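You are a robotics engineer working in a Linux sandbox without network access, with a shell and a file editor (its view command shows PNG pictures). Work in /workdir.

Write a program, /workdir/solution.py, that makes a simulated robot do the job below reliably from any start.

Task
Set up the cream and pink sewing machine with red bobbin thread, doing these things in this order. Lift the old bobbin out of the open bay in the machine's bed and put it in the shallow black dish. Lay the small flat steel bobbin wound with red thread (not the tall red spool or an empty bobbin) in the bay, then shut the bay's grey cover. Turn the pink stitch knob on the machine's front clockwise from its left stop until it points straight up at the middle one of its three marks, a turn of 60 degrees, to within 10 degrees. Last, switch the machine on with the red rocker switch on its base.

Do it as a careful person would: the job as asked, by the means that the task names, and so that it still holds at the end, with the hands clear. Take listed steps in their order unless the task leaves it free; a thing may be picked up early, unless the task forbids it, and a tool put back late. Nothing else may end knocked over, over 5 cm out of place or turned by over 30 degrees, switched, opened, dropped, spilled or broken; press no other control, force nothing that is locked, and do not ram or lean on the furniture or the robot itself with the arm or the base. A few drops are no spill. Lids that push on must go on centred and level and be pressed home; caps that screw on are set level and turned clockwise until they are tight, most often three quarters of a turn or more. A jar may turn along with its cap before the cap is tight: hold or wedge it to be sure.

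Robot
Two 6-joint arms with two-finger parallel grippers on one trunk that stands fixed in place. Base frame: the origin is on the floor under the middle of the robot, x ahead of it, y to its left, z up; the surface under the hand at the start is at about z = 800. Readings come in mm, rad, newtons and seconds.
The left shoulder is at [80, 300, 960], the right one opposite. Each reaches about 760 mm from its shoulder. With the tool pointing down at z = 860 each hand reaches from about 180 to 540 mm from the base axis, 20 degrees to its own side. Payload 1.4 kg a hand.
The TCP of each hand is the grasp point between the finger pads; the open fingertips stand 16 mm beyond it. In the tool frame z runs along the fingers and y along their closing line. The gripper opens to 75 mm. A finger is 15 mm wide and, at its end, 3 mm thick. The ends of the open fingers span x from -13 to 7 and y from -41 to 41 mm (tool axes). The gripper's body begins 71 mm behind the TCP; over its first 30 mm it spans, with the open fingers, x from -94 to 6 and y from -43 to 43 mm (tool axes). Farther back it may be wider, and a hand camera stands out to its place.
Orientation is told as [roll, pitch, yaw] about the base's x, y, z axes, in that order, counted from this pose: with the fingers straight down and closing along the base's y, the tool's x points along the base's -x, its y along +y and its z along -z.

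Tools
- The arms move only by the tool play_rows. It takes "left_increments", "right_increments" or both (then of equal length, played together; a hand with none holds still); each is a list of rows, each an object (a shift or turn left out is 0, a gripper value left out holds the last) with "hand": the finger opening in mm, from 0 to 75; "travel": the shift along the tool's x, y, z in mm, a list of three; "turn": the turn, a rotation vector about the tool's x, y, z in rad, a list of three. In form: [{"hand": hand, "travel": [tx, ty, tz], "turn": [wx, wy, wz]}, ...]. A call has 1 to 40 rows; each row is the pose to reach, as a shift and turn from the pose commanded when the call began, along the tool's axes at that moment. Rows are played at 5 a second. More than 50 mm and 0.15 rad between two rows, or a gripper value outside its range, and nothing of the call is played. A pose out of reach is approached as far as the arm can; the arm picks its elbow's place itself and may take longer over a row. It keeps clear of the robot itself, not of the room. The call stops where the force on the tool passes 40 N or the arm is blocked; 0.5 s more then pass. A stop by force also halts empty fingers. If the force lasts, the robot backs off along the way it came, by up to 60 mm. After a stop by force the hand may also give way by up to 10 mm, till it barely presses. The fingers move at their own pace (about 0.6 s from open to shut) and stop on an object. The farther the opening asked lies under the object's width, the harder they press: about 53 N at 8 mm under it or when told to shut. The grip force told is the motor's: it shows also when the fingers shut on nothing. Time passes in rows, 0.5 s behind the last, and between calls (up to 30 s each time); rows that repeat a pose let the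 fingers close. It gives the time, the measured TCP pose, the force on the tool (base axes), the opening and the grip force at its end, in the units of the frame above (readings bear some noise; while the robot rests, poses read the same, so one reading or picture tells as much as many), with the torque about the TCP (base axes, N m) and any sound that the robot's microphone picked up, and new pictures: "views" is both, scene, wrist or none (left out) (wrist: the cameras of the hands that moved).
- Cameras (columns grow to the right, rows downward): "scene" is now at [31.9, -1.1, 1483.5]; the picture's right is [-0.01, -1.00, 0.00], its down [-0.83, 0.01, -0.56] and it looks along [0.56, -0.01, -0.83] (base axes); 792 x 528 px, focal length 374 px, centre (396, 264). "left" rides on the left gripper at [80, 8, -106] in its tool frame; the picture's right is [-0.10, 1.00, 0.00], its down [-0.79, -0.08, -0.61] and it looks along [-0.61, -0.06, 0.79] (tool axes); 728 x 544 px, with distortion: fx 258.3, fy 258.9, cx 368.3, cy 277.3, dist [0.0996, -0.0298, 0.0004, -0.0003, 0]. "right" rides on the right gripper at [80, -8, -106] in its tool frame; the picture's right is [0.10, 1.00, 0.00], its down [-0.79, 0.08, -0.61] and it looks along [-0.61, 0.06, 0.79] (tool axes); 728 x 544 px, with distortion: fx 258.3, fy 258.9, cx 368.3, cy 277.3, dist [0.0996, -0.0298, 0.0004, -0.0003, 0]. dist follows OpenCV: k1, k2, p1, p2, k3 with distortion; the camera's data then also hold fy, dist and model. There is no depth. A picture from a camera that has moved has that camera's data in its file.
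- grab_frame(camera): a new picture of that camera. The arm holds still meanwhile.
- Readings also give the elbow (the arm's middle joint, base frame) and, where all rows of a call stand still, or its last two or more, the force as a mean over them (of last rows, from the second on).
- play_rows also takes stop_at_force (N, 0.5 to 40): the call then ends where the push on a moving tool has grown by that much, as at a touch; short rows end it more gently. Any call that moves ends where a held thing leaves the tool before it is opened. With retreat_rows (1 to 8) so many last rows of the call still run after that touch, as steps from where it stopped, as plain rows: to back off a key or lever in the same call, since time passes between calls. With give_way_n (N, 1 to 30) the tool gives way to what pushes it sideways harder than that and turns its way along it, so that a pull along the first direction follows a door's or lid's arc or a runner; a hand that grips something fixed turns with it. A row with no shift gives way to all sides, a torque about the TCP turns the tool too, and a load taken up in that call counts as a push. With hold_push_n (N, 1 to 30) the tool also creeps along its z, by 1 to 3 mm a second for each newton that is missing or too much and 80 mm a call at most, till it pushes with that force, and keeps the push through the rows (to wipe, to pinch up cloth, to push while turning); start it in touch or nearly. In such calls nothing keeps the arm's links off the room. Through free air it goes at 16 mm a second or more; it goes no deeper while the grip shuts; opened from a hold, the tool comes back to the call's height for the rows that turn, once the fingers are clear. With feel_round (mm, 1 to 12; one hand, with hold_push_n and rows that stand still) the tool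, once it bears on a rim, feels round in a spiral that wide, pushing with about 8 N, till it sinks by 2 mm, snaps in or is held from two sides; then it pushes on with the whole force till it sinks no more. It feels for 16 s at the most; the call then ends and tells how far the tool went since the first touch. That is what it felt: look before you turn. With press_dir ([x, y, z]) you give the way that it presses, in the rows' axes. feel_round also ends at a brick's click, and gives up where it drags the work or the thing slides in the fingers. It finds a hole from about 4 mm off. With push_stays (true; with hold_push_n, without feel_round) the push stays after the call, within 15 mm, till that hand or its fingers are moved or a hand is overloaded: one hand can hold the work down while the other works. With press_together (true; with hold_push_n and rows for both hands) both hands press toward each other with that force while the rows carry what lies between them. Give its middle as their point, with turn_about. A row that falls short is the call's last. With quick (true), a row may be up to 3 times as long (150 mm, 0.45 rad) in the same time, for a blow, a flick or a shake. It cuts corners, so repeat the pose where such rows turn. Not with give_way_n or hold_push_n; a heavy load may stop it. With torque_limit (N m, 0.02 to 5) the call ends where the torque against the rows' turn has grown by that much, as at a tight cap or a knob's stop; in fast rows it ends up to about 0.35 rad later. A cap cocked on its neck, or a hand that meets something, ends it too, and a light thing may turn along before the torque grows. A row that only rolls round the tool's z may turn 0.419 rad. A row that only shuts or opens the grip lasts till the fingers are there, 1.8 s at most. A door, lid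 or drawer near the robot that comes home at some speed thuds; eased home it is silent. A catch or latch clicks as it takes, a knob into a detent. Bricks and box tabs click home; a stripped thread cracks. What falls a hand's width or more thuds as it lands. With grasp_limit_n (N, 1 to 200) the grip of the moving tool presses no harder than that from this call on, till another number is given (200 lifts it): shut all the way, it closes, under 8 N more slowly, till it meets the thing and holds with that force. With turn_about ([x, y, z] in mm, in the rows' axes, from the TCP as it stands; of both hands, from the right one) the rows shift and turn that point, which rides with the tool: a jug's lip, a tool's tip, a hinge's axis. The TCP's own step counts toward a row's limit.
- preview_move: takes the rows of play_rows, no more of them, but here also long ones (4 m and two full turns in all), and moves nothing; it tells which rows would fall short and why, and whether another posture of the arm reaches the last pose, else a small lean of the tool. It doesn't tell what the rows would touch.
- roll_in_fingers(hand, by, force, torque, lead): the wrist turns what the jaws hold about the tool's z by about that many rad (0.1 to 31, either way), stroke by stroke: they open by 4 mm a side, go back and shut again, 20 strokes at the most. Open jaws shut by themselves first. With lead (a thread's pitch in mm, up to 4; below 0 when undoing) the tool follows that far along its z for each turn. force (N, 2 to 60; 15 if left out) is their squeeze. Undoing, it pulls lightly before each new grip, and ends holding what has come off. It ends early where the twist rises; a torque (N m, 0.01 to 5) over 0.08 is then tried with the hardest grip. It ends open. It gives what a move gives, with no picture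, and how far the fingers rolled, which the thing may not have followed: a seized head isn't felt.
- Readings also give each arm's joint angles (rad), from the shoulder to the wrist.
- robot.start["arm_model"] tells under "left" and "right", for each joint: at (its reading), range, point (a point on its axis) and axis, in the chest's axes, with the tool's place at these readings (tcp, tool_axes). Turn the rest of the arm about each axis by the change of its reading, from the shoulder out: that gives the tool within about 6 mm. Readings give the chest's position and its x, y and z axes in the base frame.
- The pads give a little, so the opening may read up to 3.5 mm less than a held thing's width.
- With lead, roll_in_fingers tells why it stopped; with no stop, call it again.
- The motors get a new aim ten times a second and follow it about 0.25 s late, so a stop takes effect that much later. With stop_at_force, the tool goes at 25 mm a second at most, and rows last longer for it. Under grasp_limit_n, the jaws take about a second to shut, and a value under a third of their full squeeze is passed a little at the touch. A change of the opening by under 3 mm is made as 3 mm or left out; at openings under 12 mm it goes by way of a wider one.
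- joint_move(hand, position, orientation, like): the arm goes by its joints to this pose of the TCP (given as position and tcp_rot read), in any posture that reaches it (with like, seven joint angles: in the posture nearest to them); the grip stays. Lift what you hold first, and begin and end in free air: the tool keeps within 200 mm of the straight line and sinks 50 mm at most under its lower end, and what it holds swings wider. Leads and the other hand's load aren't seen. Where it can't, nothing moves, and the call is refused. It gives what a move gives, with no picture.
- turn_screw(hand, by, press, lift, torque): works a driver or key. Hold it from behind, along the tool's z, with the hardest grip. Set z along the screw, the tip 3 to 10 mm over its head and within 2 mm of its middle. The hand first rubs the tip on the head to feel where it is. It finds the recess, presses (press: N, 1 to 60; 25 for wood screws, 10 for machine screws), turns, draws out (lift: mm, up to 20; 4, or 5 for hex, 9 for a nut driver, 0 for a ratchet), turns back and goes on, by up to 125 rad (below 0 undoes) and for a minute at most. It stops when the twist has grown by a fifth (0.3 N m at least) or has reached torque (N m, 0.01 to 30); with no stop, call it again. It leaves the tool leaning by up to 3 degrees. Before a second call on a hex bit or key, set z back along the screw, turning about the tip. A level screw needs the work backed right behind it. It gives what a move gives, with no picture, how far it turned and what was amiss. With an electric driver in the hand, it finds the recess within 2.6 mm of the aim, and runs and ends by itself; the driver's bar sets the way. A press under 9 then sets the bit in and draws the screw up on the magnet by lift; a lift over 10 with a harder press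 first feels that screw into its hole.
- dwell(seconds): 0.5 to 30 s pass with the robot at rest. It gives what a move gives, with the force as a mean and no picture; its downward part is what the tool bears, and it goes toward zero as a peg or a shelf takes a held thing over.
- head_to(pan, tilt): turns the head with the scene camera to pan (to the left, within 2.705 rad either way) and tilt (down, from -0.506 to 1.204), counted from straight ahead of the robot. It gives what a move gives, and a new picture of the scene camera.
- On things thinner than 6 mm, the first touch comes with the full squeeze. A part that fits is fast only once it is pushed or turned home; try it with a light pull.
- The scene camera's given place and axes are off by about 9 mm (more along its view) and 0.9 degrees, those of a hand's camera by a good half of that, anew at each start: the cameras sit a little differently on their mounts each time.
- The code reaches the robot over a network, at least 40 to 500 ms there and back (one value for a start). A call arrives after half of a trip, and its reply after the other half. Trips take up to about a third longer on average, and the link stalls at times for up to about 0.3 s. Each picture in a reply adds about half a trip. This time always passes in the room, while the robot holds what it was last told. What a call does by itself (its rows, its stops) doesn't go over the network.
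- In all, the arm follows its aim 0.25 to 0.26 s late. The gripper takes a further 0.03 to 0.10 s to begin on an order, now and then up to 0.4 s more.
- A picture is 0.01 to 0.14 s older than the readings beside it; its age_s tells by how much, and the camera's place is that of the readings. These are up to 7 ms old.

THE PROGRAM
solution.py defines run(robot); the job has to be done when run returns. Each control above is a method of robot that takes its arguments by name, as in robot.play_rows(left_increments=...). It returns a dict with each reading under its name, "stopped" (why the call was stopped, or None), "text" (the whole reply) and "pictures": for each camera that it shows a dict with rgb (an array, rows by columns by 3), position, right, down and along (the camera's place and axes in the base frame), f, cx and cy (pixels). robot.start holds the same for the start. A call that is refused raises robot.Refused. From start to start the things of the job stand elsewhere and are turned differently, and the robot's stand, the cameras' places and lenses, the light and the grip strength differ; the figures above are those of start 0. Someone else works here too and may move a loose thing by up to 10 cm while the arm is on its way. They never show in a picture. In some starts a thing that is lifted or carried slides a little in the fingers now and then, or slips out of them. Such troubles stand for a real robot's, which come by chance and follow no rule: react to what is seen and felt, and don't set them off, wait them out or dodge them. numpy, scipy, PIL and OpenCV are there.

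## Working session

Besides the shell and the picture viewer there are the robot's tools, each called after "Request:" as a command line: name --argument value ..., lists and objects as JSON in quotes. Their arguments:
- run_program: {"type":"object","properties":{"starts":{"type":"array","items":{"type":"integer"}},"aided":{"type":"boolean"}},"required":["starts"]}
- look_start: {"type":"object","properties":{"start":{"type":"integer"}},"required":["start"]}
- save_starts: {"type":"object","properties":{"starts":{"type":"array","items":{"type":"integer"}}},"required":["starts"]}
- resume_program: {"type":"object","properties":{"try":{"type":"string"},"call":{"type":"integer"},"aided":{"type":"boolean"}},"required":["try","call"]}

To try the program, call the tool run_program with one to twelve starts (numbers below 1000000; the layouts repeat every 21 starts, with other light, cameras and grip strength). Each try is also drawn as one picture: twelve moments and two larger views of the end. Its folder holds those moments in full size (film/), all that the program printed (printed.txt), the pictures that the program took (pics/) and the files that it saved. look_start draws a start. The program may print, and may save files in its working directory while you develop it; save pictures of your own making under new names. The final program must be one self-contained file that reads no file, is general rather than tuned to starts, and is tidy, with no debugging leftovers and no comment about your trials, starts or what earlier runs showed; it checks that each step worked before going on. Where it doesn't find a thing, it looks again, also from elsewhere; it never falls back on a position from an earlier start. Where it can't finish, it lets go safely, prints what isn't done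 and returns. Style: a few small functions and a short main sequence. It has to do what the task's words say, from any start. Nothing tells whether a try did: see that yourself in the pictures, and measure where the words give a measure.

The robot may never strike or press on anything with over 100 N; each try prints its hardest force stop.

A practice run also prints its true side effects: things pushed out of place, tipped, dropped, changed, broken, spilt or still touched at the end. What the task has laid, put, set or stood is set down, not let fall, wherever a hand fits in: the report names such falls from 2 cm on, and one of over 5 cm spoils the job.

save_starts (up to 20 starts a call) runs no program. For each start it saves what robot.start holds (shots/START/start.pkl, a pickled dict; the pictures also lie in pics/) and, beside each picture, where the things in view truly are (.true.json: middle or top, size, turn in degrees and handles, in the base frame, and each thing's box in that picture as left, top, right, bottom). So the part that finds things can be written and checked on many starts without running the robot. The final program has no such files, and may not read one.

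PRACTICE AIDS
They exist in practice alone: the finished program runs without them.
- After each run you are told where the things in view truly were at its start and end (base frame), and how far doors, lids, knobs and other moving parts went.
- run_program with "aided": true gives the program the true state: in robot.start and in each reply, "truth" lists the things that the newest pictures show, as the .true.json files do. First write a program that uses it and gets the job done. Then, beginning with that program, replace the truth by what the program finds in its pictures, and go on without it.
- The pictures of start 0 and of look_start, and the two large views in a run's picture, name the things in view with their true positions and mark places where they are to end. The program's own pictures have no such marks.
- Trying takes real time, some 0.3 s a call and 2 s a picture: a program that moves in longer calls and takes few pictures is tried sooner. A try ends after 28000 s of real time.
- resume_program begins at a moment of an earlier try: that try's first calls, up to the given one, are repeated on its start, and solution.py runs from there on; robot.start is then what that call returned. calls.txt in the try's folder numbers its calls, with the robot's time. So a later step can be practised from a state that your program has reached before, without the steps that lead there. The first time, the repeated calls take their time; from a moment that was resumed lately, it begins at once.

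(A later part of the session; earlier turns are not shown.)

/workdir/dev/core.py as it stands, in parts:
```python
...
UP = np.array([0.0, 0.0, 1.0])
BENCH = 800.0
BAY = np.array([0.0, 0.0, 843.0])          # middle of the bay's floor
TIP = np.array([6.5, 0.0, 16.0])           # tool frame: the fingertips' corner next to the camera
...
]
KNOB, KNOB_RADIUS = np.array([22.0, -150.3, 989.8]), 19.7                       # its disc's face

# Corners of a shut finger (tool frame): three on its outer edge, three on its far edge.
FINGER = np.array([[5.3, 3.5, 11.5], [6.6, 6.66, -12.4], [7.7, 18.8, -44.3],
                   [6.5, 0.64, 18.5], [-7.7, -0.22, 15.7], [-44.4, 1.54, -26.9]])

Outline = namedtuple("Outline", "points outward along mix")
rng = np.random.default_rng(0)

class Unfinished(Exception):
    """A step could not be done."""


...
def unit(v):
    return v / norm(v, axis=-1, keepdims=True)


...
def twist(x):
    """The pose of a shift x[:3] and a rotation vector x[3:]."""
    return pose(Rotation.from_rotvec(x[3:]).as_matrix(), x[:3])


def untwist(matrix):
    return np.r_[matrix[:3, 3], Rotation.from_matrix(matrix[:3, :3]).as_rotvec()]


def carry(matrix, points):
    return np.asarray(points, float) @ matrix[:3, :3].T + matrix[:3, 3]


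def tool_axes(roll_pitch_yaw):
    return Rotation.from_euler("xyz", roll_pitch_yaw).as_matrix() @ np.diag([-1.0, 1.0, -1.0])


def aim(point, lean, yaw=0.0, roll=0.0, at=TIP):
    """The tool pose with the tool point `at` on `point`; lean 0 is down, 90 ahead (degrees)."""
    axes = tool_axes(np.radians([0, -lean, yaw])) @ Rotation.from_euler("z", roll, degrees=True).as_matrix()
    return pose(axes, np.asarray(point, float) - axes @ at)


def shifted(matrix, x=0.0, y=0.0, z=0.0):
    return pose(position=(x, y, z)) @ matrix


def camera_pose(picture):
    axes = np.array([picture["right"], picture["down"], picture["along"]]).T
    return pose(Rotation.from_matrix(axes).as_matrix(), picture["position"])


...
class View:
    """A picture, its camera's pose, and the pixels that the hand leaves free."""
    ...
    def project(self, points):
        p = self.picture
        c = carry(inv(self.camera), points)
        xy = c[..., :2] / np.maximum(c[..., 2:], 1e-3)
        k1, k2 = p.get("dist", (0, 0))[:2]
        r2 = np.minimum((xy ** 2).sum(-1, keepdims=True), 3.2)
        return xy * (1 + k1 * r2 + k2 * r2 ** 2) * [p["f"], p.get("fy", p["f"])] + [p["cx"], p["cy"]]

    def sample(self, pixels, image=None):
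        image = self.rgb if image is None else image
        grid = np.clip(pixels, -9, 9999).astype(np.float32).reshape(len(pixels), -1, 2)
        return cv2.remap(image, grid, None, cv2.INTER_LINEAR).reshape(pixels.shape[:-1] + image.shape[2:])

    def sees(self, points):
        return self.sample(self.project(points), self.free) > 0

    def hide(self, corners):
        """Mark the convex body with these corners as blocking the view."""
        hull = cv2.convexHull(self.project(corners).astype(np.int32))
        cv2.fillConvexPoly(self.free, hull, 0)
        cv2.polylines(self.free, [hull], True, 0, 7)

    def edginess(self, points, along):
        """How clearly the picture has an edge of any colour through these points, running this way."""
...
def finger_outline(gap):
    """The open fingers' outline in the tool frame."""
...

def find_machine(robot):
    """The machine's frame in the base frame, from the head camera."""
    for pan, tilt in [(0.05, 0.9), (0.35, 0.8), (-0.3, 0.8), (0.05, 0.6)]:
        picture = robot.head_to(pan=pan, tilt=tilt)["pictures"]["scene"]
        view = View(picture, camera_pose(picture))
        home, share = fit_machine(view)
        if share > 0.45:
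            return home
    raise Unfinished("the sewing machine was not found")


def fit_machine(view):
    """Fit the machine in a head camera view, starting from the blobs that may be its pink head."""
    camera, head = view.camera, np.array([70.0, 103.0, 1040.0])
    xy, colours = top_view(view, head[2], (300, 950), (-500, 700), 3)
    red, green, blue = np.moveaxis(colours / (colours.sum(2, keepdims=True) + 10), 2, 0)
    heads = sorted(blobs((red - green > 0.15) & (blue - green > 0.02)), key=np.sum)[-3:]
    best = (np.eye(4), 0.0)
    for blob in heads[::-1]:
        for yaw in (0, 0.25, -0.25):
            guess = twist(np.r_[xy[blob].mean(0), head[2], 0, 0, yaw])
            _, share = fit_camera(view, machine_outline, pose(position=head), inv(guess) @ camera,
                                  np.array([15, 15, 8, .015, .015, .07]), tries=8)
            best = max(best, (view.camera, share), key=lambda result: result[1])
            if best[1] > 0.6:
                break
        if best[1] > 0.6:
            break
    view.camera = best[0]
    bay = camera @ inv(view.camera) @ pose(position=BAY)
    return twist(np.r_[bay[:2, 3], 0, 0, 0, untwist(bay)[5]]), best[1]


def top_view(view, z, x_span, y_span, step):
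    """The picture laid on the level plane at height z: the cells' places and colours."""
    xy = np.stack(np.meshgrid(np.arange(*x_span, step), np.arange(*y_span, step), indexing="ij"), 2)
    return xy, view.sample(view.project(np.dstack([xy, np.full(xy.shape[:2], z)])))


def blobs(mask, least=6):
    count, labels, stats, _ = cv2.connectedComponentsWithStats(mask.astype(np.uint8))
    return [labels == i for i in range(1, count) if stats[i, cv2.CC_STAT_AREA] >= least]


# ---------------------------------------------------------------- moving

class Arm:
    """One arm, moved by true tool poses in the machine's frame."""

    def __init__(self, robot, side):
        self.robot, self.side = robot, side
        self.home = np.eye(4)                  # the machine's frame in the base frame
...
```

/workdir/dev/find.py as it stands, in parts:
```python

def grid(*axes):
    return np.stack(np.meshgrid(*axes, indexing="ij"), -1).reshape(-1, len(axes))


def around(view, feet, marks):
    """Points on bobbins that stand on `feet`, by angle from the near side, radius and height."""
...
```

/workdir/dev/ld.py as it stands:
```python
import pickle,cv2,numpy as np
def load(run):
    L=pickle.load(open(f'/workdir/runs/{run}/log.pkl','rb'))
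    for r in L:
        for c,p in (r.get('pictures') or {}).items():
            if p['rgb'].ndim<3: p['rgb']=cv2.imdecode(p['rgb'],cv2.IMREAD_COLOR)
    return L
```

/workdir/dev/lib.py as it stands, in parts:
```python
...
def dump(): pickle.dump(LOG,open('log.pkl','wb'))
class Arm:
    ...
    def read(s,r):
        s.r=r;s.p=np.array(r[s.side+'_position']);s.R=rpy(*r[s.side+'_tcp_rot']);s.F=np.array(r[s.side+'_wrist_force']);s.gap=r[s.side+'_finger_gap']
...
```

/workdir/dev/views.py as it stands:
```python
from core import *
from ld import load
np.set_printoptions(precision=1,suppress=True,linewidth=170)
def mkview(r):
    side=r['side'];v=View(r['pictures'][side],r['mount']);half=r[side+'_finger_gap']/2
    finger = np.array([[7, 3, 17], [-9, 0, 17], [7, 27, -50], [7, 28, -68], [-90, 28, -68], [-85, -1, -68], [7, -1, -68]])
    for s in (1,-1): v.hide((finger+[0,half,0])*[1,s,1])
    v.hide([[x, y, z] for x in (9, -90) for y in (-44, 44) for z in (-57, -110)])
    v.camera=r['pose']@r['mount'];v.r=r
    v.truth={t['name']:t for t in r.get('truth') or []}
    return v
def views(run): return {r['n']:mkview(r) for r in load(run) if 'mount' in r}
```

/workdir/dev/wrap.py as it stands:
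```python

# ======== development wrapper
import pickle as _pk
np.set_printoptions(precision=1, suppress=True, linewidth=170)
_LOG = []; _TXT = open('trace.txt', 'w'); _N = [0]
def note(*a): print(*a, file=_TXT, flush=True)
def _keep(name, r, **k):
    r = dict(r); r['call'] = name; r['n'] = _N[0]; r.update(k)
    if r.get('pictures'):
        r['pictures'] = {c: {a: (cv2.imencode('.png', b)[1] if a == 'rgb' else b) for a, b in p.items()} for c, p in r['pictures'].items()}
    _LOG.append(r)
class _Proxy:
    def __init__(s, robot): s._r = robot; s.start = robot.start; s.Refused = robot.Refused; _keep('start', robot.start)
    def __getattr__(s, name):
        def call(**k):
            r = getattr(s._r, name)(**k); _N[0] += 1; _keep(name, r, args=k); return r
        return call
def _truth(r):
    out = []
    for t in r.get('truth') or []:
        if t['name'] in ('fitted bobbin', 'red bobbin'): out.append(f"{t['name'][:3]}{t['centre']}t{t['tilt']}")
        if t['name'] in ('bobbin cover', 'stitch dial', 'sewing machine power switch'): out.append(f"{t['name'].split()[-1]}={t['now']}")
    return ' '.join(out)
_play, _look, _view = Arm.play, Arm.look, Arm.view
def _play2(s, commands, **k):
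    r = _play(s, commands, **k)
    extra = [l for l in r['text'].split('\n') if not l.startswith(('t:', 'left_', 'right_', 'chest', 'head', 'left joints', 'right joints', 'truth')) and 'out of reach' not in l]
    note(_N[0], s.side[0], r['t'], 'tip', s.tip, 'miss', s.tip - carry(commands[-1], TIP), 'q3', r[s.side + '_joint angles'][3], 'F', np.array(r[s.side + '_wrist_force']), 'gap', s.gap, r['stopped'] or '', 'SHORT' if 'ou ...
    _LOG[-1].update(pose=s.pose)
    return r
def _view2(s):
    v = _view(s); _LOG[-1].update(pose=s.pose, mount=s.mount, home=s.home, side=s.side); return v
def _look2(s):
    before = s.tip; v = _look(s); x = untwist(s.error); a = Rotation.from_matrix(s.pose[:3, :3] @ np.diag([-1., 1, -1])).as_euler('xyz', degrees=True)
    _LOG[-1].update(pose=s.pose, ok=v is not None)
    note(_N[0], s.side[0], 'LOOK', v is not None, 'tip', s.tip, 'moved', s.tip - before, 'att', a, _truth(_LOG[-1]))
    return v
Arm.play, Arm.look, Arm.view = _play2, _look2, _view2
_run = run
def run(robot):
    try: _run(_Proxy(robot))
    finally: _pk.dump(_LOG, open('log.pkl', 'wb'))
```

View /workdir/dev/a.png

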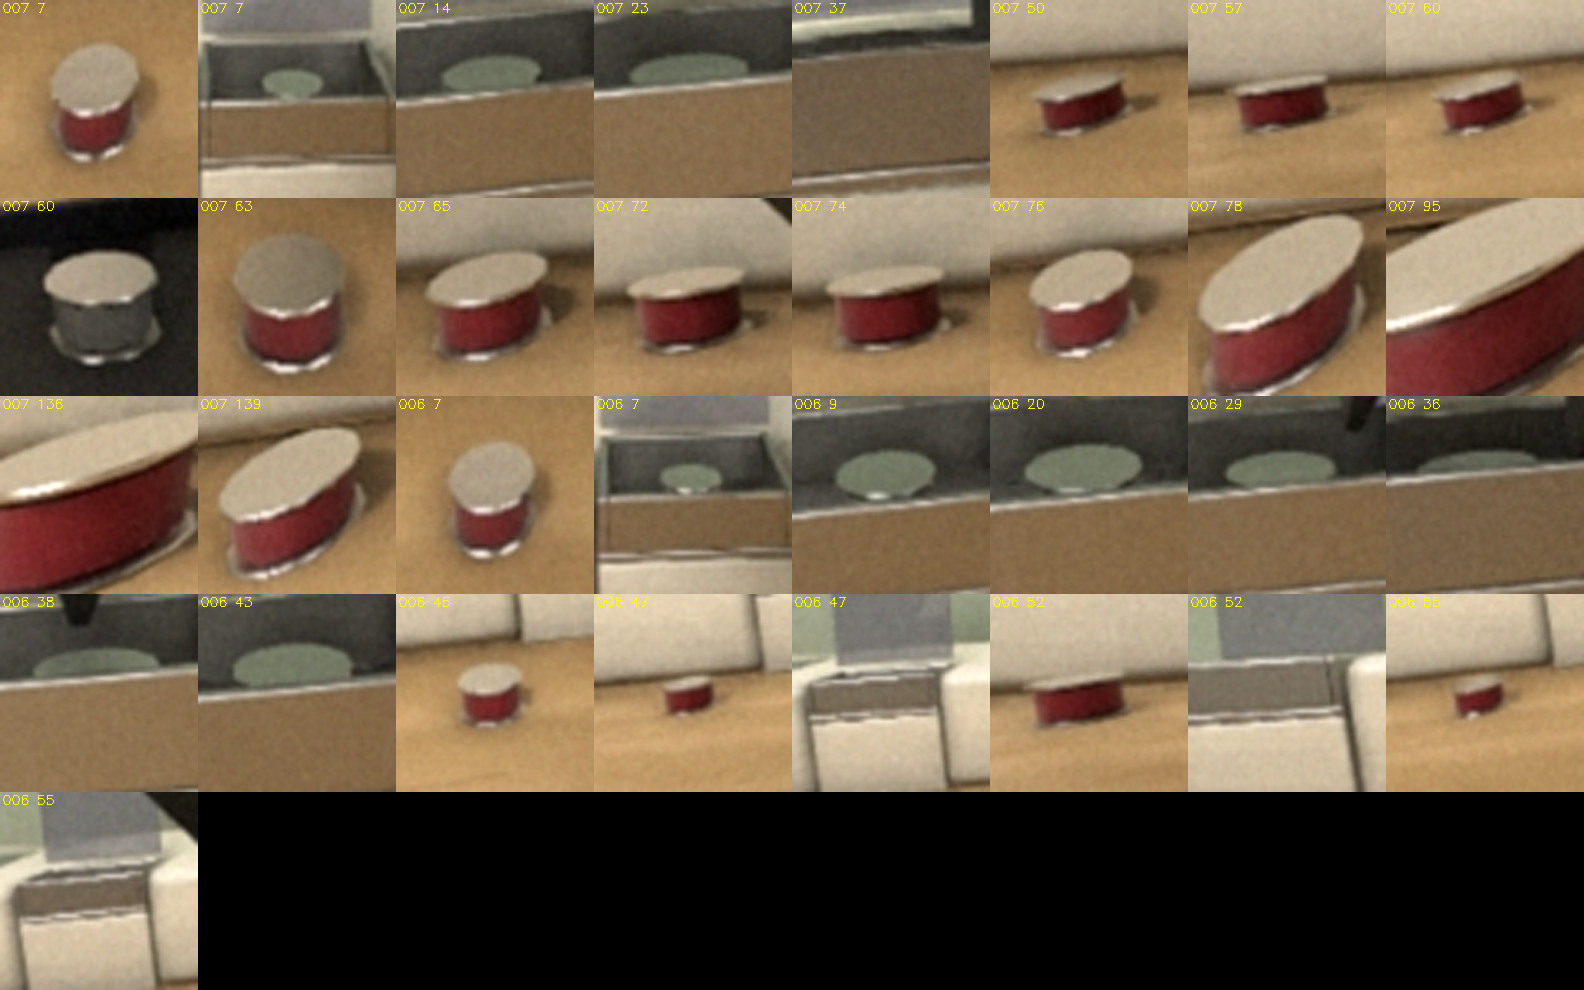

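```bash
cd /workdir/dev; cp core.py core_v2.py; python - <<'E'
s=open('core_v2.py').read()
head=s[:s.index("def find_machine(robot):")]
head=head.replace('''class Unfinished(Exception):
    """A step could not be done."""
''','''class Trouble(Exception):
    """A try at a step has gone wrong."""
''')
head=head.replace('''def camera_pose(picture):''','''def grid(*axes):
    return np.stack(np.meshgrid(*axes, indexing="ij"), -1).reshape(-1, len(axes))


def camera_pose(picture):''')
head=head.replace('''KNOB, KNOB_RADIUS = np.array([22.0, -150.3, 989.8]), 19.7                       # its disc's face
''','''KNOB, KNOB_RADIUS = np.array([22.0, -150.3, 989.8]), 19.7                       # its disc's face
HINGE = np.array([22.0, 0.0, 862.0])                                            # of the bay's cover
ROCKER = np.array([-33.0, -180.4, 838.0])                                       # its "on" half
''')
body='''def fit_machine(view):
    """Fit the machine in a head camera view, starting from the blobs that may be its pink head.
    Puts the view in the machine's frame and returns that frame, or None."""
    camera, head = view.camera, np.array([70.0, 103.0, 1040.0])
    places, colours = top_view(view, (300, 950), (-500, 700), head[2])
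    red, green, blue = np.moveaxis(colours / (colours.sum(2, keepdims=True) + 10), 2, 0)
    count, labels = cv2.connectedComponents(np.uint8((red - green > 0.15) & (blue - green > 0.02)))
    best = (0.0, camera)
    for blob in sorted((labels == i for i in range(1, count)), key=np.sum)[:-4:-1]:
        for yaw in (0, 0.25, -0.25):
            if best[0] < 0.6:
                guess = twist(np.r_[places[blob].mean(0), 0, 0, yaw])
                _, share = fit_camera(view, machine_outline, pose(position=head), inv(guess) @ camera,
                                      np.array([15, 15, 8, .015, .015, .07]), tries=8)
                best = max(best, (share, view.camera), key=lambda result: result[0])
    share, view.camera = best
    bay = camera @ inv(view.camera) @ pose(position=BAY)
    return twist(np.r_[bay[:2, 3], 0, 0, 0, untwist(bay)[5]]) if share > 0.45 else None


def top_view(view, x_span, y_span, z):
    """The picture laid on a level plane in cells of 3 mm: their places and colours."""
    xs, ys = np.arange(*x_span, 3.0), np.arange(*y_span, 3.0)
    places = grid(xs, ys, [z]).reshape(len(xs), len(ys), 3)
    return places, view.sample(view.project(places))


def find_dish(view):
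    """The middle of the widest black patch on the bench, or None."""
    places, colours = top_view(view, BENCH_X, BENCH_Y, BENCH + 7)
    seen, light = view.sees(places), colours.max(2)
    black = np.uint8(seen & (light < 0.5 * np.median(light[seen])))
    black = cv2.morphologyEx(np.pad(black, 9), cv2.MORPH_CLOSE, np.ones((11, 11), np.uint8))
    depth = 3 * cv2.distanceTransform(black, cv2.DIST_L2, 5)[9:-9, 9:-9]
    if depth.max() < 30:
        return None
    return np.r_[places[depth > depth.max() - 6].mean(0)[:2], DISH_FLOOR]


def on_bobbins(view, feet, marks):
    """Points on bobbins standing on `feet`, given by angle from the near side, radius and
    height, and the way round the bobbin at each."""
    angle, radius, height = marks.T
    to_eye = view.camera[:3, 3] - feet
    angle = np.arctan2(to_eye[:, 1], to_eye[:, 0])[:, None] + np.radians(angle)
    outward = np.dstack([np.cos(angle), np.sin(angle), 0 * angle])
    return feet[:, None] + outward * radius[:, None] + UP * height[:, None], np.cross(UP, outward)


def top_likeness(view, feet):
    return view.edginess(*on_bobbins(view, feet, grid(range(-169, 180, 22), [10.4], [10.2]))).mean(1)


def bobbin_likeness(view, feet, red):
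    """How well a red or a plain bobbin on each of these feet explains the picture."""
    bottom = view.edginess(*on_bobbins(view, feet, grid(range(-60, 61, 20), [9.2], [0.3])))
    sides = view.edginess(on_bobbins(view, feet, grid([-87, 87], [9], [1.5, 3, 4.5, 6]))[0], UP)
    colours = view.sample(view.project(on_bobbins(view, feet, grid([-40, 0, 40], [9], [2, 4.5, 26]))[0]))
    reddish = (colours @ [1, -2, 1] > 0.2 * colours.sum(2) + 3).reshape(-1, 3, 3).mean(1)
    wrong_colour = np.maximum(abs(reddish[:, :2].mean(1) - red), reddish[:, 2])
    return top_likeness(view, feet) / 2 + (bottom.mean(1) + sides.mean(1)) / 4 - wrong_colour / 2


def find_on_bench(view, red):
    """The foot of the red or the plain bobbin on the bench or in the dish, or None."""
    feet = grid(np.arange(*BENCH_X, 2), np.arange(*BENCH_Y, 2), [BENCH + 1])
    feet = feet[view.sees(feet) & (unit(view.camera[:3, 3] - feet)[:, 2] > 0.25)]
    if len(feet) < 9:
        return None
    best = feet[np.concatenate([bobbin_likeness(view, part, red) for part in np.array_split(feet, 4)]).argmax()]
    ray = unit(best - view.camera[:3, 3])
    across = unit(np.cross(ray, UP))
    shifts = grid(np.arange(-12, 13), *[np.arange(-2, 2.1, 0.4)] * 2)
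    feet = best + shifts @ [ray, across, np.cross(across, ray)]
    likeness = bobbin_likeness(view, feet, red) - 0.002 * (feet[:, 2] - BENCH - 1) ** 2
    return np.average(feet, 0, np.exp(40 * likeness)) if likeness.max() > 0.45 else None


def find_in_bay(view):
    """The foot of the bobbin that lies flat in the bay, or None."""
    view.hide(grid([-24, -21], [-30, 30], [840, 860]))
    feet = BAY + grid(np.arange(-11, 11.1, 0.5), np.arange(-16, 16.1, 0.5), [0])
    likeness = top_likeness(view, feet)
    return feet[likeness.argmax()] if likeness.max() > 0.45 else None


def along_cover(angle):
    return np.array([-np.cos(np.radians(angle)), 0, np.sin(np.radians(angle))])


def cover_angle(view):
    """How far the bay's cover stands open, in degrees, by the outline of its tab and its sides."""
    sideways = np.r_[grid([59], np.arange(-16, 17, 4)), grid([46], [-27, -24, 24, 27])]
    lengthwise = np.r_[grid([48, 51, 54, 57], [-19.5, 19.5]), grid([25, 34, 43], [-30, 30])]

    def likeness(angle):
        axes = np.array([along_cover(angle), [0, 1, 0]])
        return np.r_[view.edginess(HINGE + sideways @ axes, axes[1]),
                     view.edginess(HINGE + lengthwise @ axes, axes[0])].mean()
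    return max(range(101), key=likeness)


def knob_angle(view):
    """Where the white line on the knob's ridge points, in degrees clockwise from straight up."""
    def contrast(angle):
        axes = Rotation.from_euler("x", angle, degrees=True).as_matrix()
        points = KNOB + grid([-12], [-2.4, 0, 2.4], range(7, 17)) @ axes.T
        left, middle, right = view.sample(view.project(points))[:, 1].reshape(3, -1)
        return (middle - np.maximum(left, right)).mean()
    return max(range(-70, 71), key=contrast)


def display_lit(view):
    points = grid([45.4], range(-25, 6), range(1023, 1041))
    light = view.sample(view.project(points)).sum(1)
    return view.sees(points).all() and np.percentile(light, 4) < 0.65 * np.median(light)


# ---------------------------------------------------------------- moving

class Arm:
    """One arm, moved by true tool poses in the machine's frame."""

    def __init__(self, robot, side):
        self.robot, self.side = robot, side
        self.home = np.eye(4)                  # the machine's frame in the base frame
        self.error = np.eye(4)                 # the true tool pose in the frame of the read one
        self.located = self.holding = False
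        self.take(robot.start)
        self.command = self.read
        self.mount = inv(self.read) @ camera_pose(robot.start["pictures"][side])

    def take(self, reply):
        self.read = pose(tool_axes(reply[self.side + "_tcp_rot"]), reply[self.side + "_position"])
        self.gap = reply[self.side + "_finger_gap"]

    @property
    def pose(self):
        return inv(self.home) @ self.read @ self.error

    @property
    def tip(self):
        return carry(self.pose, TIP)

    def command_for(self, target):
        return self.home @ target @ inv(self.error)

    def rows(self, commands, **hand):
        shifts = [untwist(inv(self.command) @ command) for command in commands]
        return {self.side + "_increments": [{"travel": x[:3].tolist(), "turn": x[3:].tolist(), **hand} for x in shifts]}

    def reaches(self, targets):
        return "short" not in self.robot.preview_move(**self.rows(map(self.command_for, targets)))["text"]

    def play(self, commands, hand=None, **options):
        reply = self.robot.play_rows(**self.rows(commands, **({} if hand is None else {"hand": hand})), **options)
        self.take(reply)
        self.command = self.read if reply["stopped"] or "out of reach" in reply["text"] else commands[-1]
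        if self.holding and self.gap < 9:
            self.holding = False
            raise Trouble("the bobbin slipped out of the fingers")
        return reply

    def glide(self, command, **options):
        """Go straight to a commanded pose, easing in and out."""
        x = untwist(inv(self.command) @ command)
        count = int(min(37, np.ceil(max(norm(x[:3]) / 19, norm(x[3:]) / 0.085, 0.1))))
        t = np.minimum(np.arange(1, count + 3) / count, 1)
        t -= 0.3 * np.sin(2 * np.pi * t) / (2 * np.pi)
        return self.play([self.command @ twist(x * share) for share in t], **options)

    def go(self, target, **options):
        """Move to a tool pose; the joints' friction leaves the tool up to a centimetre off it."""
        return self.glide(self.command_for(target), **options)

    def nudge(self, target):
        """Move the command on by what the tool lacks of a pose, to work against that friction."""
        return self.glide(self.command @ inv(self.read) @ self.command_for(target))

    def settle(self, target, within=(1.2, 1.2, 1.5)):
        for _ in range(8):
            if np.all(abs(carry(target, TIP) - self.tip) < within):
                break
            self.nudge(target)

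    def creep(self, target, step=6.0):
        """Go to a pose in short steps, each of which makes up for the last one's miss."""
        way = carry(target, TIP) - self.tip
        way *= abs(way) > 0.4 * norm(way)
        for left in np.linspace(1, 0, int(norm(way) / step) + 2)[1:]:
            self.nudge(shifted(target, *-left * way))

    def grip(self, gap, force=200):
        self.play([self.command] * 2, hand=gap, grasp_limit_n=force)

    def picture(self):
        return self.play([self.command], views="wrist")["pictures"][self.side]

    def calibrate(self):
        """Find how the camera sits on the hand, from the open fingers in its picture."""
        view, outline = View(self.picture(), self.mount), finger_outline(self.gap)
        _, share = fit_camera(view, lambda eye: outline, self.mount, np.eye(4),
                              np.array([3, 3, 5.5, .005, .005, .005]), tries=6)
        if share > 0.7:
            self.mount = view.camera
        return share > 0.7

    def look(self, strict=True):
        """Take a picture and correct the tool's pose by the machine's outline in it."""
        view = View(self.picture(), self.mount)
        for side in (1, -1):
            view.hide((FINGER_HULL + [0, self.gap / 2, 0]) * [1, side, 1])
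        view.hide(grid([9, -90], [-44, 44], [-57, -110]))
        near, far = np.array([4, 4, 4, .015, .015, .015]), np.array([14, 14, 14, .05, .05, .05])
        for spread, wide, tries in [(near, 10, 10), (far, 20, 40)][not self.located:]:
            x, share = fit_camera(view, machine_outline, self.pose, self.mount, spread, wide, tries)
            if share > 0.62:
                self.error, self.located = self.error @ twist(x), True
                return view
        if strict:
            raise Trouble("the hand camera could not make out the machine")
        view.camera = self.pose @ self.mount
        return view

    def back_off(self):
        """Rise clear of the bay and the things on the bench, then draw back from the machine."""
        if self.tip[2] < 875:
            self.creep(shifted(self.pose, z=878 - self.tip[2]), 6 if self.tip[0] > -25 else 40)
        if self.tip[0] > -60:
            self.nudge(shifted(self.pose, x=-70 - self.tip[0]))


# ---------------------------------------------------------------- the job

def get_ready(robot, left, right):
    """Lift the hands out of the head camera's way; find the machine, and return the dish."""
    for arm, y in [(right, -430), (left, 330)]:
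        for lean, z in [(42, 930), (60, 980), (25, 960)]:
            arm.go(aim([340, y, z], lean), hand=75)
            if arm.calibrate():
                break
    for pan, tilt in [(0.05, 0.9), (0.35, 0.8), (-0.3, 0.8), (0.05, 0.6)]:
        picture = robot.head_to(pan=pan, tilt=tilt)["pictures"]["scene"]
        view = View(picture, camera_pose(picture))
        home = fit_machine(view)
        if home is not None and (dish := find_dish(view)) is not None:
            left.home = right.home = home
            return dish
    raise Trouble("the sewing machine and the dish were not found")


def in_bay(spot):
    return spot[2] > 830


def pose_over(arm, spot):
    """A pose with the fingertips on this spot, leaning so that the arm has room to spare."""
    attitudes = [(lean, 0) for lean in range(38, 57, 3)] if in_bay(spot) else (
        [(38, 0), (38, -20), (42, -40)] + [(lean, 0) for lean in range(33, 0, -5)])
    for spare in (1, 0.3):
        for lean, yaw in attitudes:
            target = aim(spot, lean, yaw)
            if arm.reaches([shifted(target, z=50), shifted(target, 25 * spare, -10 * spare, 35),
                            shifted(target, -15 * spare)]):
                return target
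    raise Trouble("the arm does not reach the place")


def look_in_bay(arm):
    over_bay = pose_over(arm, BAY)
    if not arm.located or arm.tip[0] < -100:
        arm.go(shifted(over_bay, x=-100, z=100), hand=34)
        arm.look()
    arm.go(shifted(over_bay, x=-30, z=100), hand=34)
    return find_in_bay(arm.look())


def search_bench(arm, red):
    """Look for a bobbin from one place after another. Returns its foot and the view."""
    for tip, lean in [([-190, 0, 910], 40), ([-230, 40, 950], 22), ([-230, -140, 930], 35),
                      ([-230, 170, 930], 35), ([-120, 0, 900], 40)]:
        arm.go(aim(tip, lean), hand=45)
        view = arm.look(strict=False)
        if (foot := find_on_bench(view, red)) is not None:
            return foot, view
    raise Trouble("the bobbin was not found")


def hover(arm, spot, find):
    """Come down over a loose thing, finding it anew from each height in case it is moved.
    Returns the pose that has the fingertips on it."""
    rise = 65
    for _ in range(6):
        target = pose_over(arm, spot) if rise == 65 else shifted(target, *spot - carry(target, TIP))
        (arm.go if rise == 65 else arm.nudge)(shifted(target, z=rise))
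        before, spot = spot, find(arm.look(strict=False))
        if spot is None or norm(spot - before) > 20:
            arm.go(shifted(target, x=-10, z=85))
            rise, spot = 65, find(arm.look(strict=False))
            if spot is None:
                break
        elif rise == 65:
            rise = 30
        else:
            return shifted(target, *spot - carry(target, TIP))
    raise Trouble("lost sight of the place to go to")


def enter_bay(arm, spot):
    target = pose_over(arm, np.clip(spot, BAY - [4, 4, 0], BAY + [6, 4, 0]) + [1, 0, 1.5])
    arm.go(shifted(target, x=-45, z=48))
    arm.look()
    arm.nudge(shifted(target, z=36))
    for _ in range(2):
        arm.look()
        arm.settle(shifted(target, z=30), within=(1.5, 1.2, 7))
    arm.creep(target)
    arm.settle(target, within=(4, 4, 2.5))


def pick(arm, foot, red):
    if in_bay(foot):
        arm.grip(33)
        enter_bay(arm, foot)
    else:
        arm.grip(45)
        target = hover(arm, foot, lambda view: find_on_bench(view, red))
        target = shifted(target, x=min(0, -42 - carry(target, TIP)[0]), z=1)
        arm.settle(shifted(target, z=25), within=(2, 2, 8))
        arm.creep(target)
        arm.settle(target, within=(4, 6, 2))
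    arm.grip(0, force=20)
    if not 16 < arm.gap < 23:
        arm.grip(33)
        raise Trouble("the fingers missed the bobbin")
    arm.holding = True
    if in_bay(foot):
        arm.back_off()
    else:
        arm.go(shifted(arm.pose, x=-8, z=50))


def let_go(arm):
    arm.holding = False
    arm.grip(33)
    arm.back_off()


def stow_old_bobbin(arm, dish):
    foot = look_in_bay(arm)
    if foot is None:
        foot, view = search_bench(arm, red=False)
        if lies_in_dish(foot, view):
            return
    pick(arm, foot, red=False)
    target = hover(arm, dish, find_dish)
    arm.creep(shifted(target, z=2), step=8)
    arm.settle(shifted(target, z=2), within=(15, 15, 3))
    let_go(arm)
    view = arm.look(strict=False)
    if not lies_in_dish(find_on_bench(view, red=False), view):
        raise Trouble("the old bobbin is not in the dish")


def lies_in_dish(foot, view):
    dish = find_dish(view)
    return foot is not None and dish is not None and norm(foot - dish) < 45


def fit_red_bobbin(arm):
    if arm.tip[0] > -100 and look_in_bay(arm) is not None:
        return
    pick(arm, search_bench(arm, red=True)[0], red=True)
    arm.go(shifted(pose_over(arm, BAY), x=-70, z=25))
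    enter_bay(arm, BAY)
    let_go(arm)
    if look_in_bay(arm) is None:
        raise Trouble("the red bobbin does not lie in the bay")


def look_at_cover(arm):
    arm.go(aim([-70, 0, 915], 48), hand=34)
    return cover_angle(arm.look())


def shut_cover(arm):
    def on_tab(angle):
        return aim(HINGE + 53 * along_cover(angle) + 1.5 * along_cover(angle + 90), 65, at=(2, 0, 9.5))

    angle = look_at_cover(arm)
    arm.go(shifted(on_tab(angle), x=-30))
    for _ in range(2):
        arm.look()
        arm.settle(shifted(on_tab(angle), x=-22), within=(3, 2, 2.5))
    arm.grip(68)
    arm.creep(on_tab(angle))
    arm.settle(on_tab(angle), within=(2, 3, 1.5))
    arm.grip(0, force=10)
    if arm.gap > 30:
        for part in [*range(angle - 8, 0, -8), 0, -2, -2]:
            arm.nudge(on_tab(part))
    arm.grip(68)
    arm.nudge(shifted(arm.pose, x=-35, z=20))
    if look_at_cover(arm) > 2:
        raise Trouble("the cover is not shut")


def turn_knob(arm):
    def on_knob(x, roll):
        return aim([x, *KNOB[1:]], 90, roll=roll, at=(0, 0, 16))

    def look_at_knob():
        arm.go(on_knob(-35, 0), hand=56)
        return knob_angle(arm.look())

    arm.go(aim([-130, -200, 980], 60), hand=30)
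    arm.look()
    angle = look_at_knob()
    arm.go(on_knob(-12, angle), hand=30)
    for _ in range(2):
        arm.look()
        arm.settle(on_knob(-2, angle), within=(3, 1.2, 1.5))
    arm.creep(on_knob(17, angle))
    arm.grip(0, force=15)
    if arm.gap > 4:
        arm.glide(arm.command @ twist([0, 0, 0, 0, 0, np.radians(-angle)]))
    arm.grip(56)
    arm.creep(on_knob(0, 0))
    if abs(look_at_knob()) > 6:
        raise Trouble("the knob does not point straight up")


def switch_on(arm):
    target = aim(ROCKER, 45, at=(-7.7, 0, 15.7))
    arm.go(shifted(target, x=-60, z=60), hand=0)
    arm.look()
    arm.go(shifted(target, x=-25))
    for _ in range(2):
        arm.look()
        arm.settle(shifted(target, x=-14), within=(3, 1.5, 2))
    for x in (-9, -5, -2, 1, 3, 5):
        if "click" in arm.nudge(shifted(target, x=x))["text"]:
            break
    arm.go(shifted(target, x=-30, z=8))
    arm.go(shifted(target, x=-90, y=-30, z=60))
    if not display_lit(arm.look()):
        raise Trouble("the machine's display stays dark")


def persist(arm, step, *args):
    """Do a step, starting it afresh after trouble."""
    for tries_left in range(5, -1, -1):
        try:
            return step(arm, *args)
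        except Trouble as trouble:
            if not tries_left or arm.holding:
                raise
            print("Trying again:", trouble)
            arm.back_off()


def park(arm):
    arm.back_off()
    arm.go(aim([-200, 250 if arm.side == "left" else -330, 950], 45))


def run(robot):
    left, right = Arm(robot, "left"), Arm(robot, "right")
    dish = get_ready(robot, left, right)
    persist(left, stow_old_bobbin, dish)
    persist(left, fit_red_bobbin)
    persist(left, shut_cover)
    park(left)
    persist(right, turn_knob)
    persist(right, switch_on)
    park(right)
'''
head=head.replace('''BAY = np.array([0.0, 0.0, 843.0]) ''','''BENCH_X, BENCH_Y = (-290, -33), (-330, 330)  # the part of it in front of the machine
DISH_FLOOR = 804.0
BAY = np.array([0.0, 0.0, 843.0]) ''')
head=head.replace('''Outline = namedtuple''','''FINGER_HULL = np.array([[7, 3, 17], [-9, 0, 17], [7, 27, -50], [7, 28, -68], [-90, 28, -68], [-85, -1, -68], [7, -1, -68]])

Outline = namedtuple''')
open('core.py','w').write(head+body)
open('wrap.py','w').write('''

# ======== development wrapper
import pickle as _pk
np.set_printoptions(precision=1, suppress=True, linewidth=170)
_LOG = []; _TXT = open('trace.txt', 'w'); _N = [0]
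def note(*a): print(' '.join(' '.join(str(x) for x in a).split()).replace('[ ', '['), file=_TXT, flush=True)
def _keep(name, r, **k):
    r = dict(r); r['call'] = name; r['n'] = _N[0]; r.update(k)
    if r.get('pictures'):
        r['pictures'] = {c: {a: (cv2.imencode('.png', b)[1] if a == 'rgb' else b) for a, b in p.items()} for c, p in r['pictures'].items()}
    _LOG.append(r)
class _Proxy:
    def __init__(s, robot): s._r = robot; s.start = robot.start; s.Refused = robot.Refused; _keep('start', robot.start)
    def __getattr__(s, name):
        def call(**k):
            r = getattr(s._r, name)(**k); _N[0] += 1; _keep(name, r, args=k); return r
        return call
def _truth(r):
    out = []
    for t in r.get('truth') or []:
        if t['name'] in ('fitted bobbin', 'red bobbin'): out.append(f"{t['name'][:3]}{[int(v) for v in t['centre']]}t{t['tilt']}")
        if t['name'] in ('bobbin cover', 'stitch dial'): out.append(f"{t['name'].split()[-1]}={t['now']}")
    return ' '.join(out)
_play, _look, _fit = Arm.play, Arm.look, fit_camera
_SHARE = [0]
def fit_camera(*a, **k):
    r = _fit(*a, **k); _SHARE[0] = r[1]; return r
def _play2(s, commands, *a, **k):
    try: return _play(s, commands, *a, **k)
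    finally:
        r = _LOG[-1]
        extra = [l for l in r['text'].split('\\n') if not l.startswith(('t:', 'left_', 'right_', 'chest', 'head', 'left joints', 'right joints', 'truth')) and 'out of reach' not in l]
        if 'views' not in k or extra: note(_N[0], s.side[0], r['t'], 'tip', s.tip, 'lag', np.round(commands[-1][:3, 3] - s.read[:3, 3]).astype(int), 'F', np.round(r[s.side + '_wrist_force']).astype(int), 'g', s.gap, r['stopped'] or '', 'SHORT' if 'out of reach' in r['text'] else '', *extra)
        r.update(pose=s.pose)
def _look2(s, *a, **k):
    before = s.tip
    try: return _look(s, *a, **k)
    finally:
        _LOG[-1].update(pose=s.pose, mount=s.mount, home=s.home, side=s.side, ok=_SHARE[0] > .62, share=_SHARE[0])
        note(_N[0], s.side[0], 'LOOK %.2f' % _SHARE[0], 'tip', s.tip, 'moved', s.tip - before, _truth(_LOG[-1]))
Arm.play, Arm.look = _play2, _look2
def _spy(name, enter=False):
    f = globals()[name]
    def g(*a, **k):
        if enter: note('==', name)
        try: r = f(*a, **k)
        except Trouble as e:
            if enter: note('!! TROUBLE', name, e)
            raise
        if name == 'pose_over': note('  >', name, carry(r, TIP), 'att', Rotation.from_matrix(r[:3, :3] @ np.diag([-1., 1, -1])).as_euler('xyz', degrees=True)[1:])
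        elif name == 'fit_machine': note('  >', name, None if r is None else untwist(r), '%.2f' % _SHARE[0])
        elif not enter: note('  >', name, r)
        return r
    globals()[name] = g
for _n in 'fit_machine find_dish find_on_bench find_in_bay cover_angle knob_angle display_lit pose_over'.split(): _spy(_n)
for _n in 'stow_old_bobbin fit_red_bobbin shut_cover turn_knob switch_on'.split(): _spy(_n, True)
_run = run
def run(robot):
    try: _run(_Proxy(robot))
    finally: _pk.dump(_LOG, open('log.pkl', 'wb'))
''')
E
cat > t10.py <<'E'
from views import *
import core,pickle,json,glob,time
# scene: dish on all saved starts
errs=[]
for s in range(40):
    st=pickle.load(open(f'/workdir/shots/{s}/start.pkl','rb'));p=st['pictures']['scene'];v=View(p,camera_pose(p));h=fit_machine(v);d=find_dish(v)
    errs.append(d[:2]-[-200,-170] if d is not None else [99,99])
print(np.round(errs).astype(int).tolist())
for run in('007_start0','006_start0'):
  for n,v in views(run).items():
    t=time.time();o=np.array([640,40,0]);tr=lambda k:np.array(v.truth[k]['centre'])-o-[0,0,5.75] if k in v.truth else 0
    e=lambda a,b:None if a is None else a-b
    print(run[:3],n,'cam',v.camera[:3,3].astype(int),'red',e(find_on_bench(v,True),tr('red bobbin')),'old',e(find_on_bench(v,False),tr('fitted bobbin')),'dish',e(find_dish(v) if v.sees(grid(range(-290,-33,20),range(-330,330,20),[807])).any() else None,[-200,-170,804]),'cover',cover_angle(v),v.truth.get('bobbin cover',{}).get('now'),'knob',knob_angle(v)+60,v.truth.get('stitch dial',{}).get('now'),'lit',int(display_lit(v)),'bay',find_in_bay(v))
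E
python t10.py | sed 's/  */ /g'
```

```text
[[-2, -2], [0, -1], [0, -2], [0, -2], [0, 0], [0, -2], [0, -2], [0, -2], [0, -2], [0, -2], [0, -2], [0, -2], [0, -2], [0, -1], [0, -2], [0, -2], [0, -2], [0, -2], [0, -2], [0, -2], [0, -1], [0, -2], [0, -2], [0, -2], [-1, 0], [0, -2], [0, -2], [0, -2], [0, -2], [0, -2], [0, -2], [0, -2], [0, -2], [0, -2], [0, -1], [0, -2], [0, -2], [0, -2], [0, -2], [0, -2]]Traceback (most recent call last):
  File "/workdir/dev/t10.py", line 13, in <module>
    print(run[:3],n,'cam',v.camera[:3,3].astype(int),'red',e(find_on_bench(v,True),tr('red bobbin')),'old',e(find_on_bench(v,False),tr('fitted bobbin')),'dish',e(find_dish(v) if v.sees(grid(range(-290,-33,20),range(-330,330,20),[807])).any() else None,[-200,-170,804]),'cover',cover_angle(v),v.truth.get('bobbin cover',{}).get('now'),'knob',knob_angle(v)+60,v.truth.get('stitch dial',{}).get('now'),'lit',int(display_lit(v)),'bay',find_in_bay(v))
                                                             ~~~~~~~~~~~~~^^^^^^^^
  File "/workdir/dev/core.py", line 311, in find_on_bench
    feet = feet[view.sees(feet) & (unit(view.camera[:3, 3] - feet)[:, 2] > 0.25)]
                ~~~~~~~~~^^^^^^
  File "/workdir/dev/core.py", line 135, in sees
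    return self.sample(self.project(points), self.free) > 0
           ~~~~~~~~~~~^^^^^^^^^^^^^^^^^^^^^^^^^^^^^^^^^
  File "/workdir/dev/core.py", line 132, in sample
    return cv2.remap(image, grid, None, cv2.INTER_LINEAR).reshape(pixels.shape[:-1] + image.shape[2:])
           ~~~~~~~~~^^^^^^^^^^^^^^^^^^^^^^^^^^^^^^^^^^^^^
cv2.error: OpenCV(4.12.0) /io/opencv/modules/imgproc/src/imgwarp.cpp:1713: error: (-215:Assertion failed) dst.cols < SHRT_MAX && dst.rows < SHRT_MAX && src.cols < SHRT_MAX && src.rows < SHRT_MAX in function 'remap'
```

```bash
cd /workdir/dev; python - <<'E'
s=open('core.py').read()
s=s.replace('''        grid = np.clip(pixels, -9, 9999).astype(np.float32).reshape(len(pixels), -1, 2)
        return cv2.remap(image, grid, None, cv2.INTER_LINEAR).reshape(pixels.shape[:-1] + image.shape[2:])
''','''        block = np.resize(np.clip(pixels, -9, 9999).astype(np.float32), (pixels.size // 256 + 1, 128, 2))
        return np.resize(cv2.remap(image, block, None, cv2.INTER_LINEAR), pixels.shape[:-1] + image.shape[2:])
''')
s=s.replace('''    best = feet[np.concatenate([bobbin_likeness(view, part, red) for part in np.array_split(feet, 4)]).argmax()]
''','''    best = feet[bobbin_likeness(view, feet, red).argmax()]
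''')
s=s.replace("    if len(feet) < 9:\n","    if not len(feet):\n")
open('core.py','w').write(s)
E
time python t10.py | tail -n +2 | sed 's/  */ /g'
```

```text
007 7 cam [-268 24 975] red [ 1.5 0.1 -1.1] old [-74.9 42.7 -42.7] dish None cover 19 100.0 knob 1 0.0 lit 0 bay [ 3. -0.5 843. ]
007 14 cam [-173 4 913] red None old None dish None cover 12 100.0 knob 5 0.0 lit 0 bay None
007 23 cam [-144 8 896] red None old None dish None cover 9 100.0 knob 4 0.0 lit 0 bay None
007 37 cam [-144 7 868] red None old None dish None cover 34 100.0 knob 5 0.0 lit 0 bay None
007 39 cam [-145 6 865] red None old None dish None cover 1 100.0 knob 6 0.0 lit 0 bay None
007 46 cam [-146 6 902] red None old None dish None cover 11 100.0 knob 5 0.0 lit 0 bay None
007 50 cam [-342 -169 905] red [-0.3 0.1 -0.5] old None dish [-0.1 -2. 0. ] cover 7 100.0 knob 52 0.0 lit 0 bay None
007 57 cam [-337 -165 851] red None old [25.9 -0.1 -7.6] dish [ 0.4 -1.4 0. ] cover 99 100.0 knob 56 0.0 lit 0 bay None
007 60 cam [-341 -159 885] red [-3.1 -2.3 0.2] old [ 0.5 -1.1 -1.9] dish [ 0. -2.5 0. ] cover 3 100.0 knob 57 0.0 lit 0 bay None
007 63 cam [-215 52 924] red [ 1. 0.7 -1.3] old None dish None cover 2 100.0 knob 3 0.0 lit 0 bay None
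007 65 cam [-208 48 884] red [ 3.3 1.8 -2.6] old None dish None cover 5 100.0 knob 4 0.0 lit 0 bay None
007 72 cam [-212 51 845] red [-2.4 -0.6 -0.9] old None dish None cover 0 100.0 knob -10 0.0 lit 0 bay None
007 74 cam [-212 49 843] red [-0.9 -0.4 -1.2] old None dish None cover 0 100.0 knob -10 0.0 lit 0 bay None
007 76 cam [-216 51 911] red [ 2.9 1.2 -2.5] old None dish None cover 1 100.0 knob 3 0.0 lit 0 bay None
007 78 cam [-195 7 921] red [ 0.9 0.6 -1.3] old None dish None cover 12 100.0 knob 4 0.0 lit 0 bay None
007 80 cam [-141 4 896] red None old None dish None cover 9 100.0 knob 5 0.0 lit 0 bay None
007 95 cam [-144 9 866] red [ 0.6 0.6 -1.2] old None dish None cover 2 100.0 knob 3 0.0 lit 0 bay None
007 103 cam [-141 8 903] red None old None dish None cover 2 100.0 knob 4 0.0 lit 0 bay None
007 105 cam [-149 9 894] red None old None dish None cover 61 100.0 knob 5 0.0 lit 0 bay None
007 114 cam [-132 3 898] red None old None dish None cover 99 100.0 knob 5 0.0 lit 0 bay None
007 119 cam [-109 8 897] red None old None dish None cover 95 100.0 knob 6 0.0 lit 0 bay None
007 121 cam [-109 8 898] red None old None dish None cover 98 100.0 knob 7 0.0 lit 0 bay None
007 127 cam [-156 3 885] red None old None dish None cover 51 51.0 knob 7 0.0 lit 0 bay None
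007 129 cam [-164 8 880] red None old None dish None cover 50 51.0 knob 7 0.0 lit 0 bay None
007 136 cam [-175 4 851] red [ 3. 3.3 -1.3] old None dish None cover 53 54.9 knob 5 0.0 lit 0 bay None
007 139 cam [-208 0 927] red [ 1.1 0.9 -1.6] old [142.5 271.8 -1. ] dish None cover 53 54.9 knob 71 0.0 lit 0 bay None
007 142 cam [-292 -211 976] red None old None dish None cover 54 54.9 knob 0 0.0 lit 0 bay None
007 144 cam [-168 -152 917] red None old None dish None cover 54 54.9 knob 2 0.0 lit 0 bay None
007 146 cam [-134 -222 955] red None old None dish None cover 55 54.9 knob 3 0.0 lit 0 bay None
007 149 cam [-124 -221 955] red None old None dish None cover 55 54.9 knob 1 0.0 lit 0 bay None
007 154 cam [-104 -223 954] red None old None dish None cover 54 54.9 knob 1 0.0 lit 0 bay None
007 156 cam [-105 -223 953] red None old None dish None cover 54 54.9 knob 0 -0.0 lit 0 bay None
007 158 cam [-105 -211 937] red None old None dish None cover 54 54.8 knob 13 13.6 lit 0 bay None
007 160 cam [-103 -195 922] red None old None dish None cover 56 54.7 knob 32 30.4 lit 0 bay None
007 162 cam [-103 -177 913] red None old None dish None cover 81 54.6 knob 48 45.3 lit 0 bay None
007 164 cam [-103 -156 908] red None old None dish None cover 97 54.6 knob 62 60.1 lit 0 bay None
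007 167 cam [-154 -158 895] red None old None dish None cover 55 54.5 knob 52 50.3 lit 0 bay None
007 169 cam [-225 -183 871] red None old None dish None cover 1 54.5 knob 62 50.3 lit 0 bay None
007 171 cam [-202 -184 848] red None old None dish None cover 53 54.5 knob 16 50.3 lit 0 bay None
007 174 cam [-196 -185 849] red None old None dish None cover 53 54.5 knob 121 50.3 lit 0 bay None
007 176 cam [-192 -186 850] red None old None dish None cover 53 54.5 knob 130 50.3 lit 0 bay None
007 178 cam [-189 -187 847] red None old None dish None cover 53 54.5 knob 39 50.3 lit 0 bay None
007 180 cam [-184 -186 850] red None old None dish None cover 53 54.5 knob 54 50.3 lit 0 bay None
007 182 cam [-185 -187 849] red None old None dish None cover 53 54.4 knob 8 50.3 lit 0 bay None
007 184 cam [-185 -187 849] red None old None dish None cover 53 54.4 knob 52 50.3 lit 0 bay None
007 186 cam [-185 -187 846] red None old None dish None cover 53 54.3 knob 40 50.3 lit 0 bay None
007 188 cam [-200 -190 875] red None old None dish None cover 2 54.3 knob 105 50.3 lit 0 bay None
006 7 cam [-267 24 976] red [ 2.3 0.4 -1.9] old None dish None cover 18 100.0 knob 1 0.0 lit 0 bay [ 1.5 0. 843. ]
006 9 cam [-161 4 927] red None old None dish None cover 17 100.0 knob 5 0.0 lit 0 bay [ 1.5 -0.5 843. ]
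006 20 cam [-141 6 911] red None old None dish None cover 14 100.0 knob 6 0.0 lit 0 bay [ 1.5 -0.5 843. ]
006 29 cam [-151 12 904] red None old None dish None cover 0 100.0 knob 4 0.0 lit 0 bay None
006 36 cam [-138 6 888] red None old None dish None cover 0 100.0 knob -10 0.0 lit 0 bay None
006 38 cam [-136 5 893] red None old None dish None cover 1 100.0 knob 3 0.0 lit 0 bay None
006 43 cam [-138 6 906] red None old None dish None cover 13 100.0 knob 5 0.0 lit 0 bay None
006 45 cam [-333 39 932] red [ 2.5 0.2 -1.2] old [-154.5 -111. -41.4] dish [19. 30.4 0. ] cover 2 100.0 knob -4 0.0 lit 0 bay None
006 47 cam [-457 -127 899] red None old None dish [-11.7 -2.7 0. ] cover 5 100.0 knob 30 0.0 lit 0 bay None
006 52 cam [-343 -163 849] red None old None dish [-14.8 -4.2 0. ] cover 100 100.0 knob 122 0.0 lit 0 bay None
006 55 cam [-448 -128 915] red [-2.9 -0.3 -0.3] old None dish [-10.7 -3.7 0. ] cover 1 100.0 knob 7 0.0 lit 0 bay None
real	0m13.079s
user	0m12.708s
sys	0m0.736s
```

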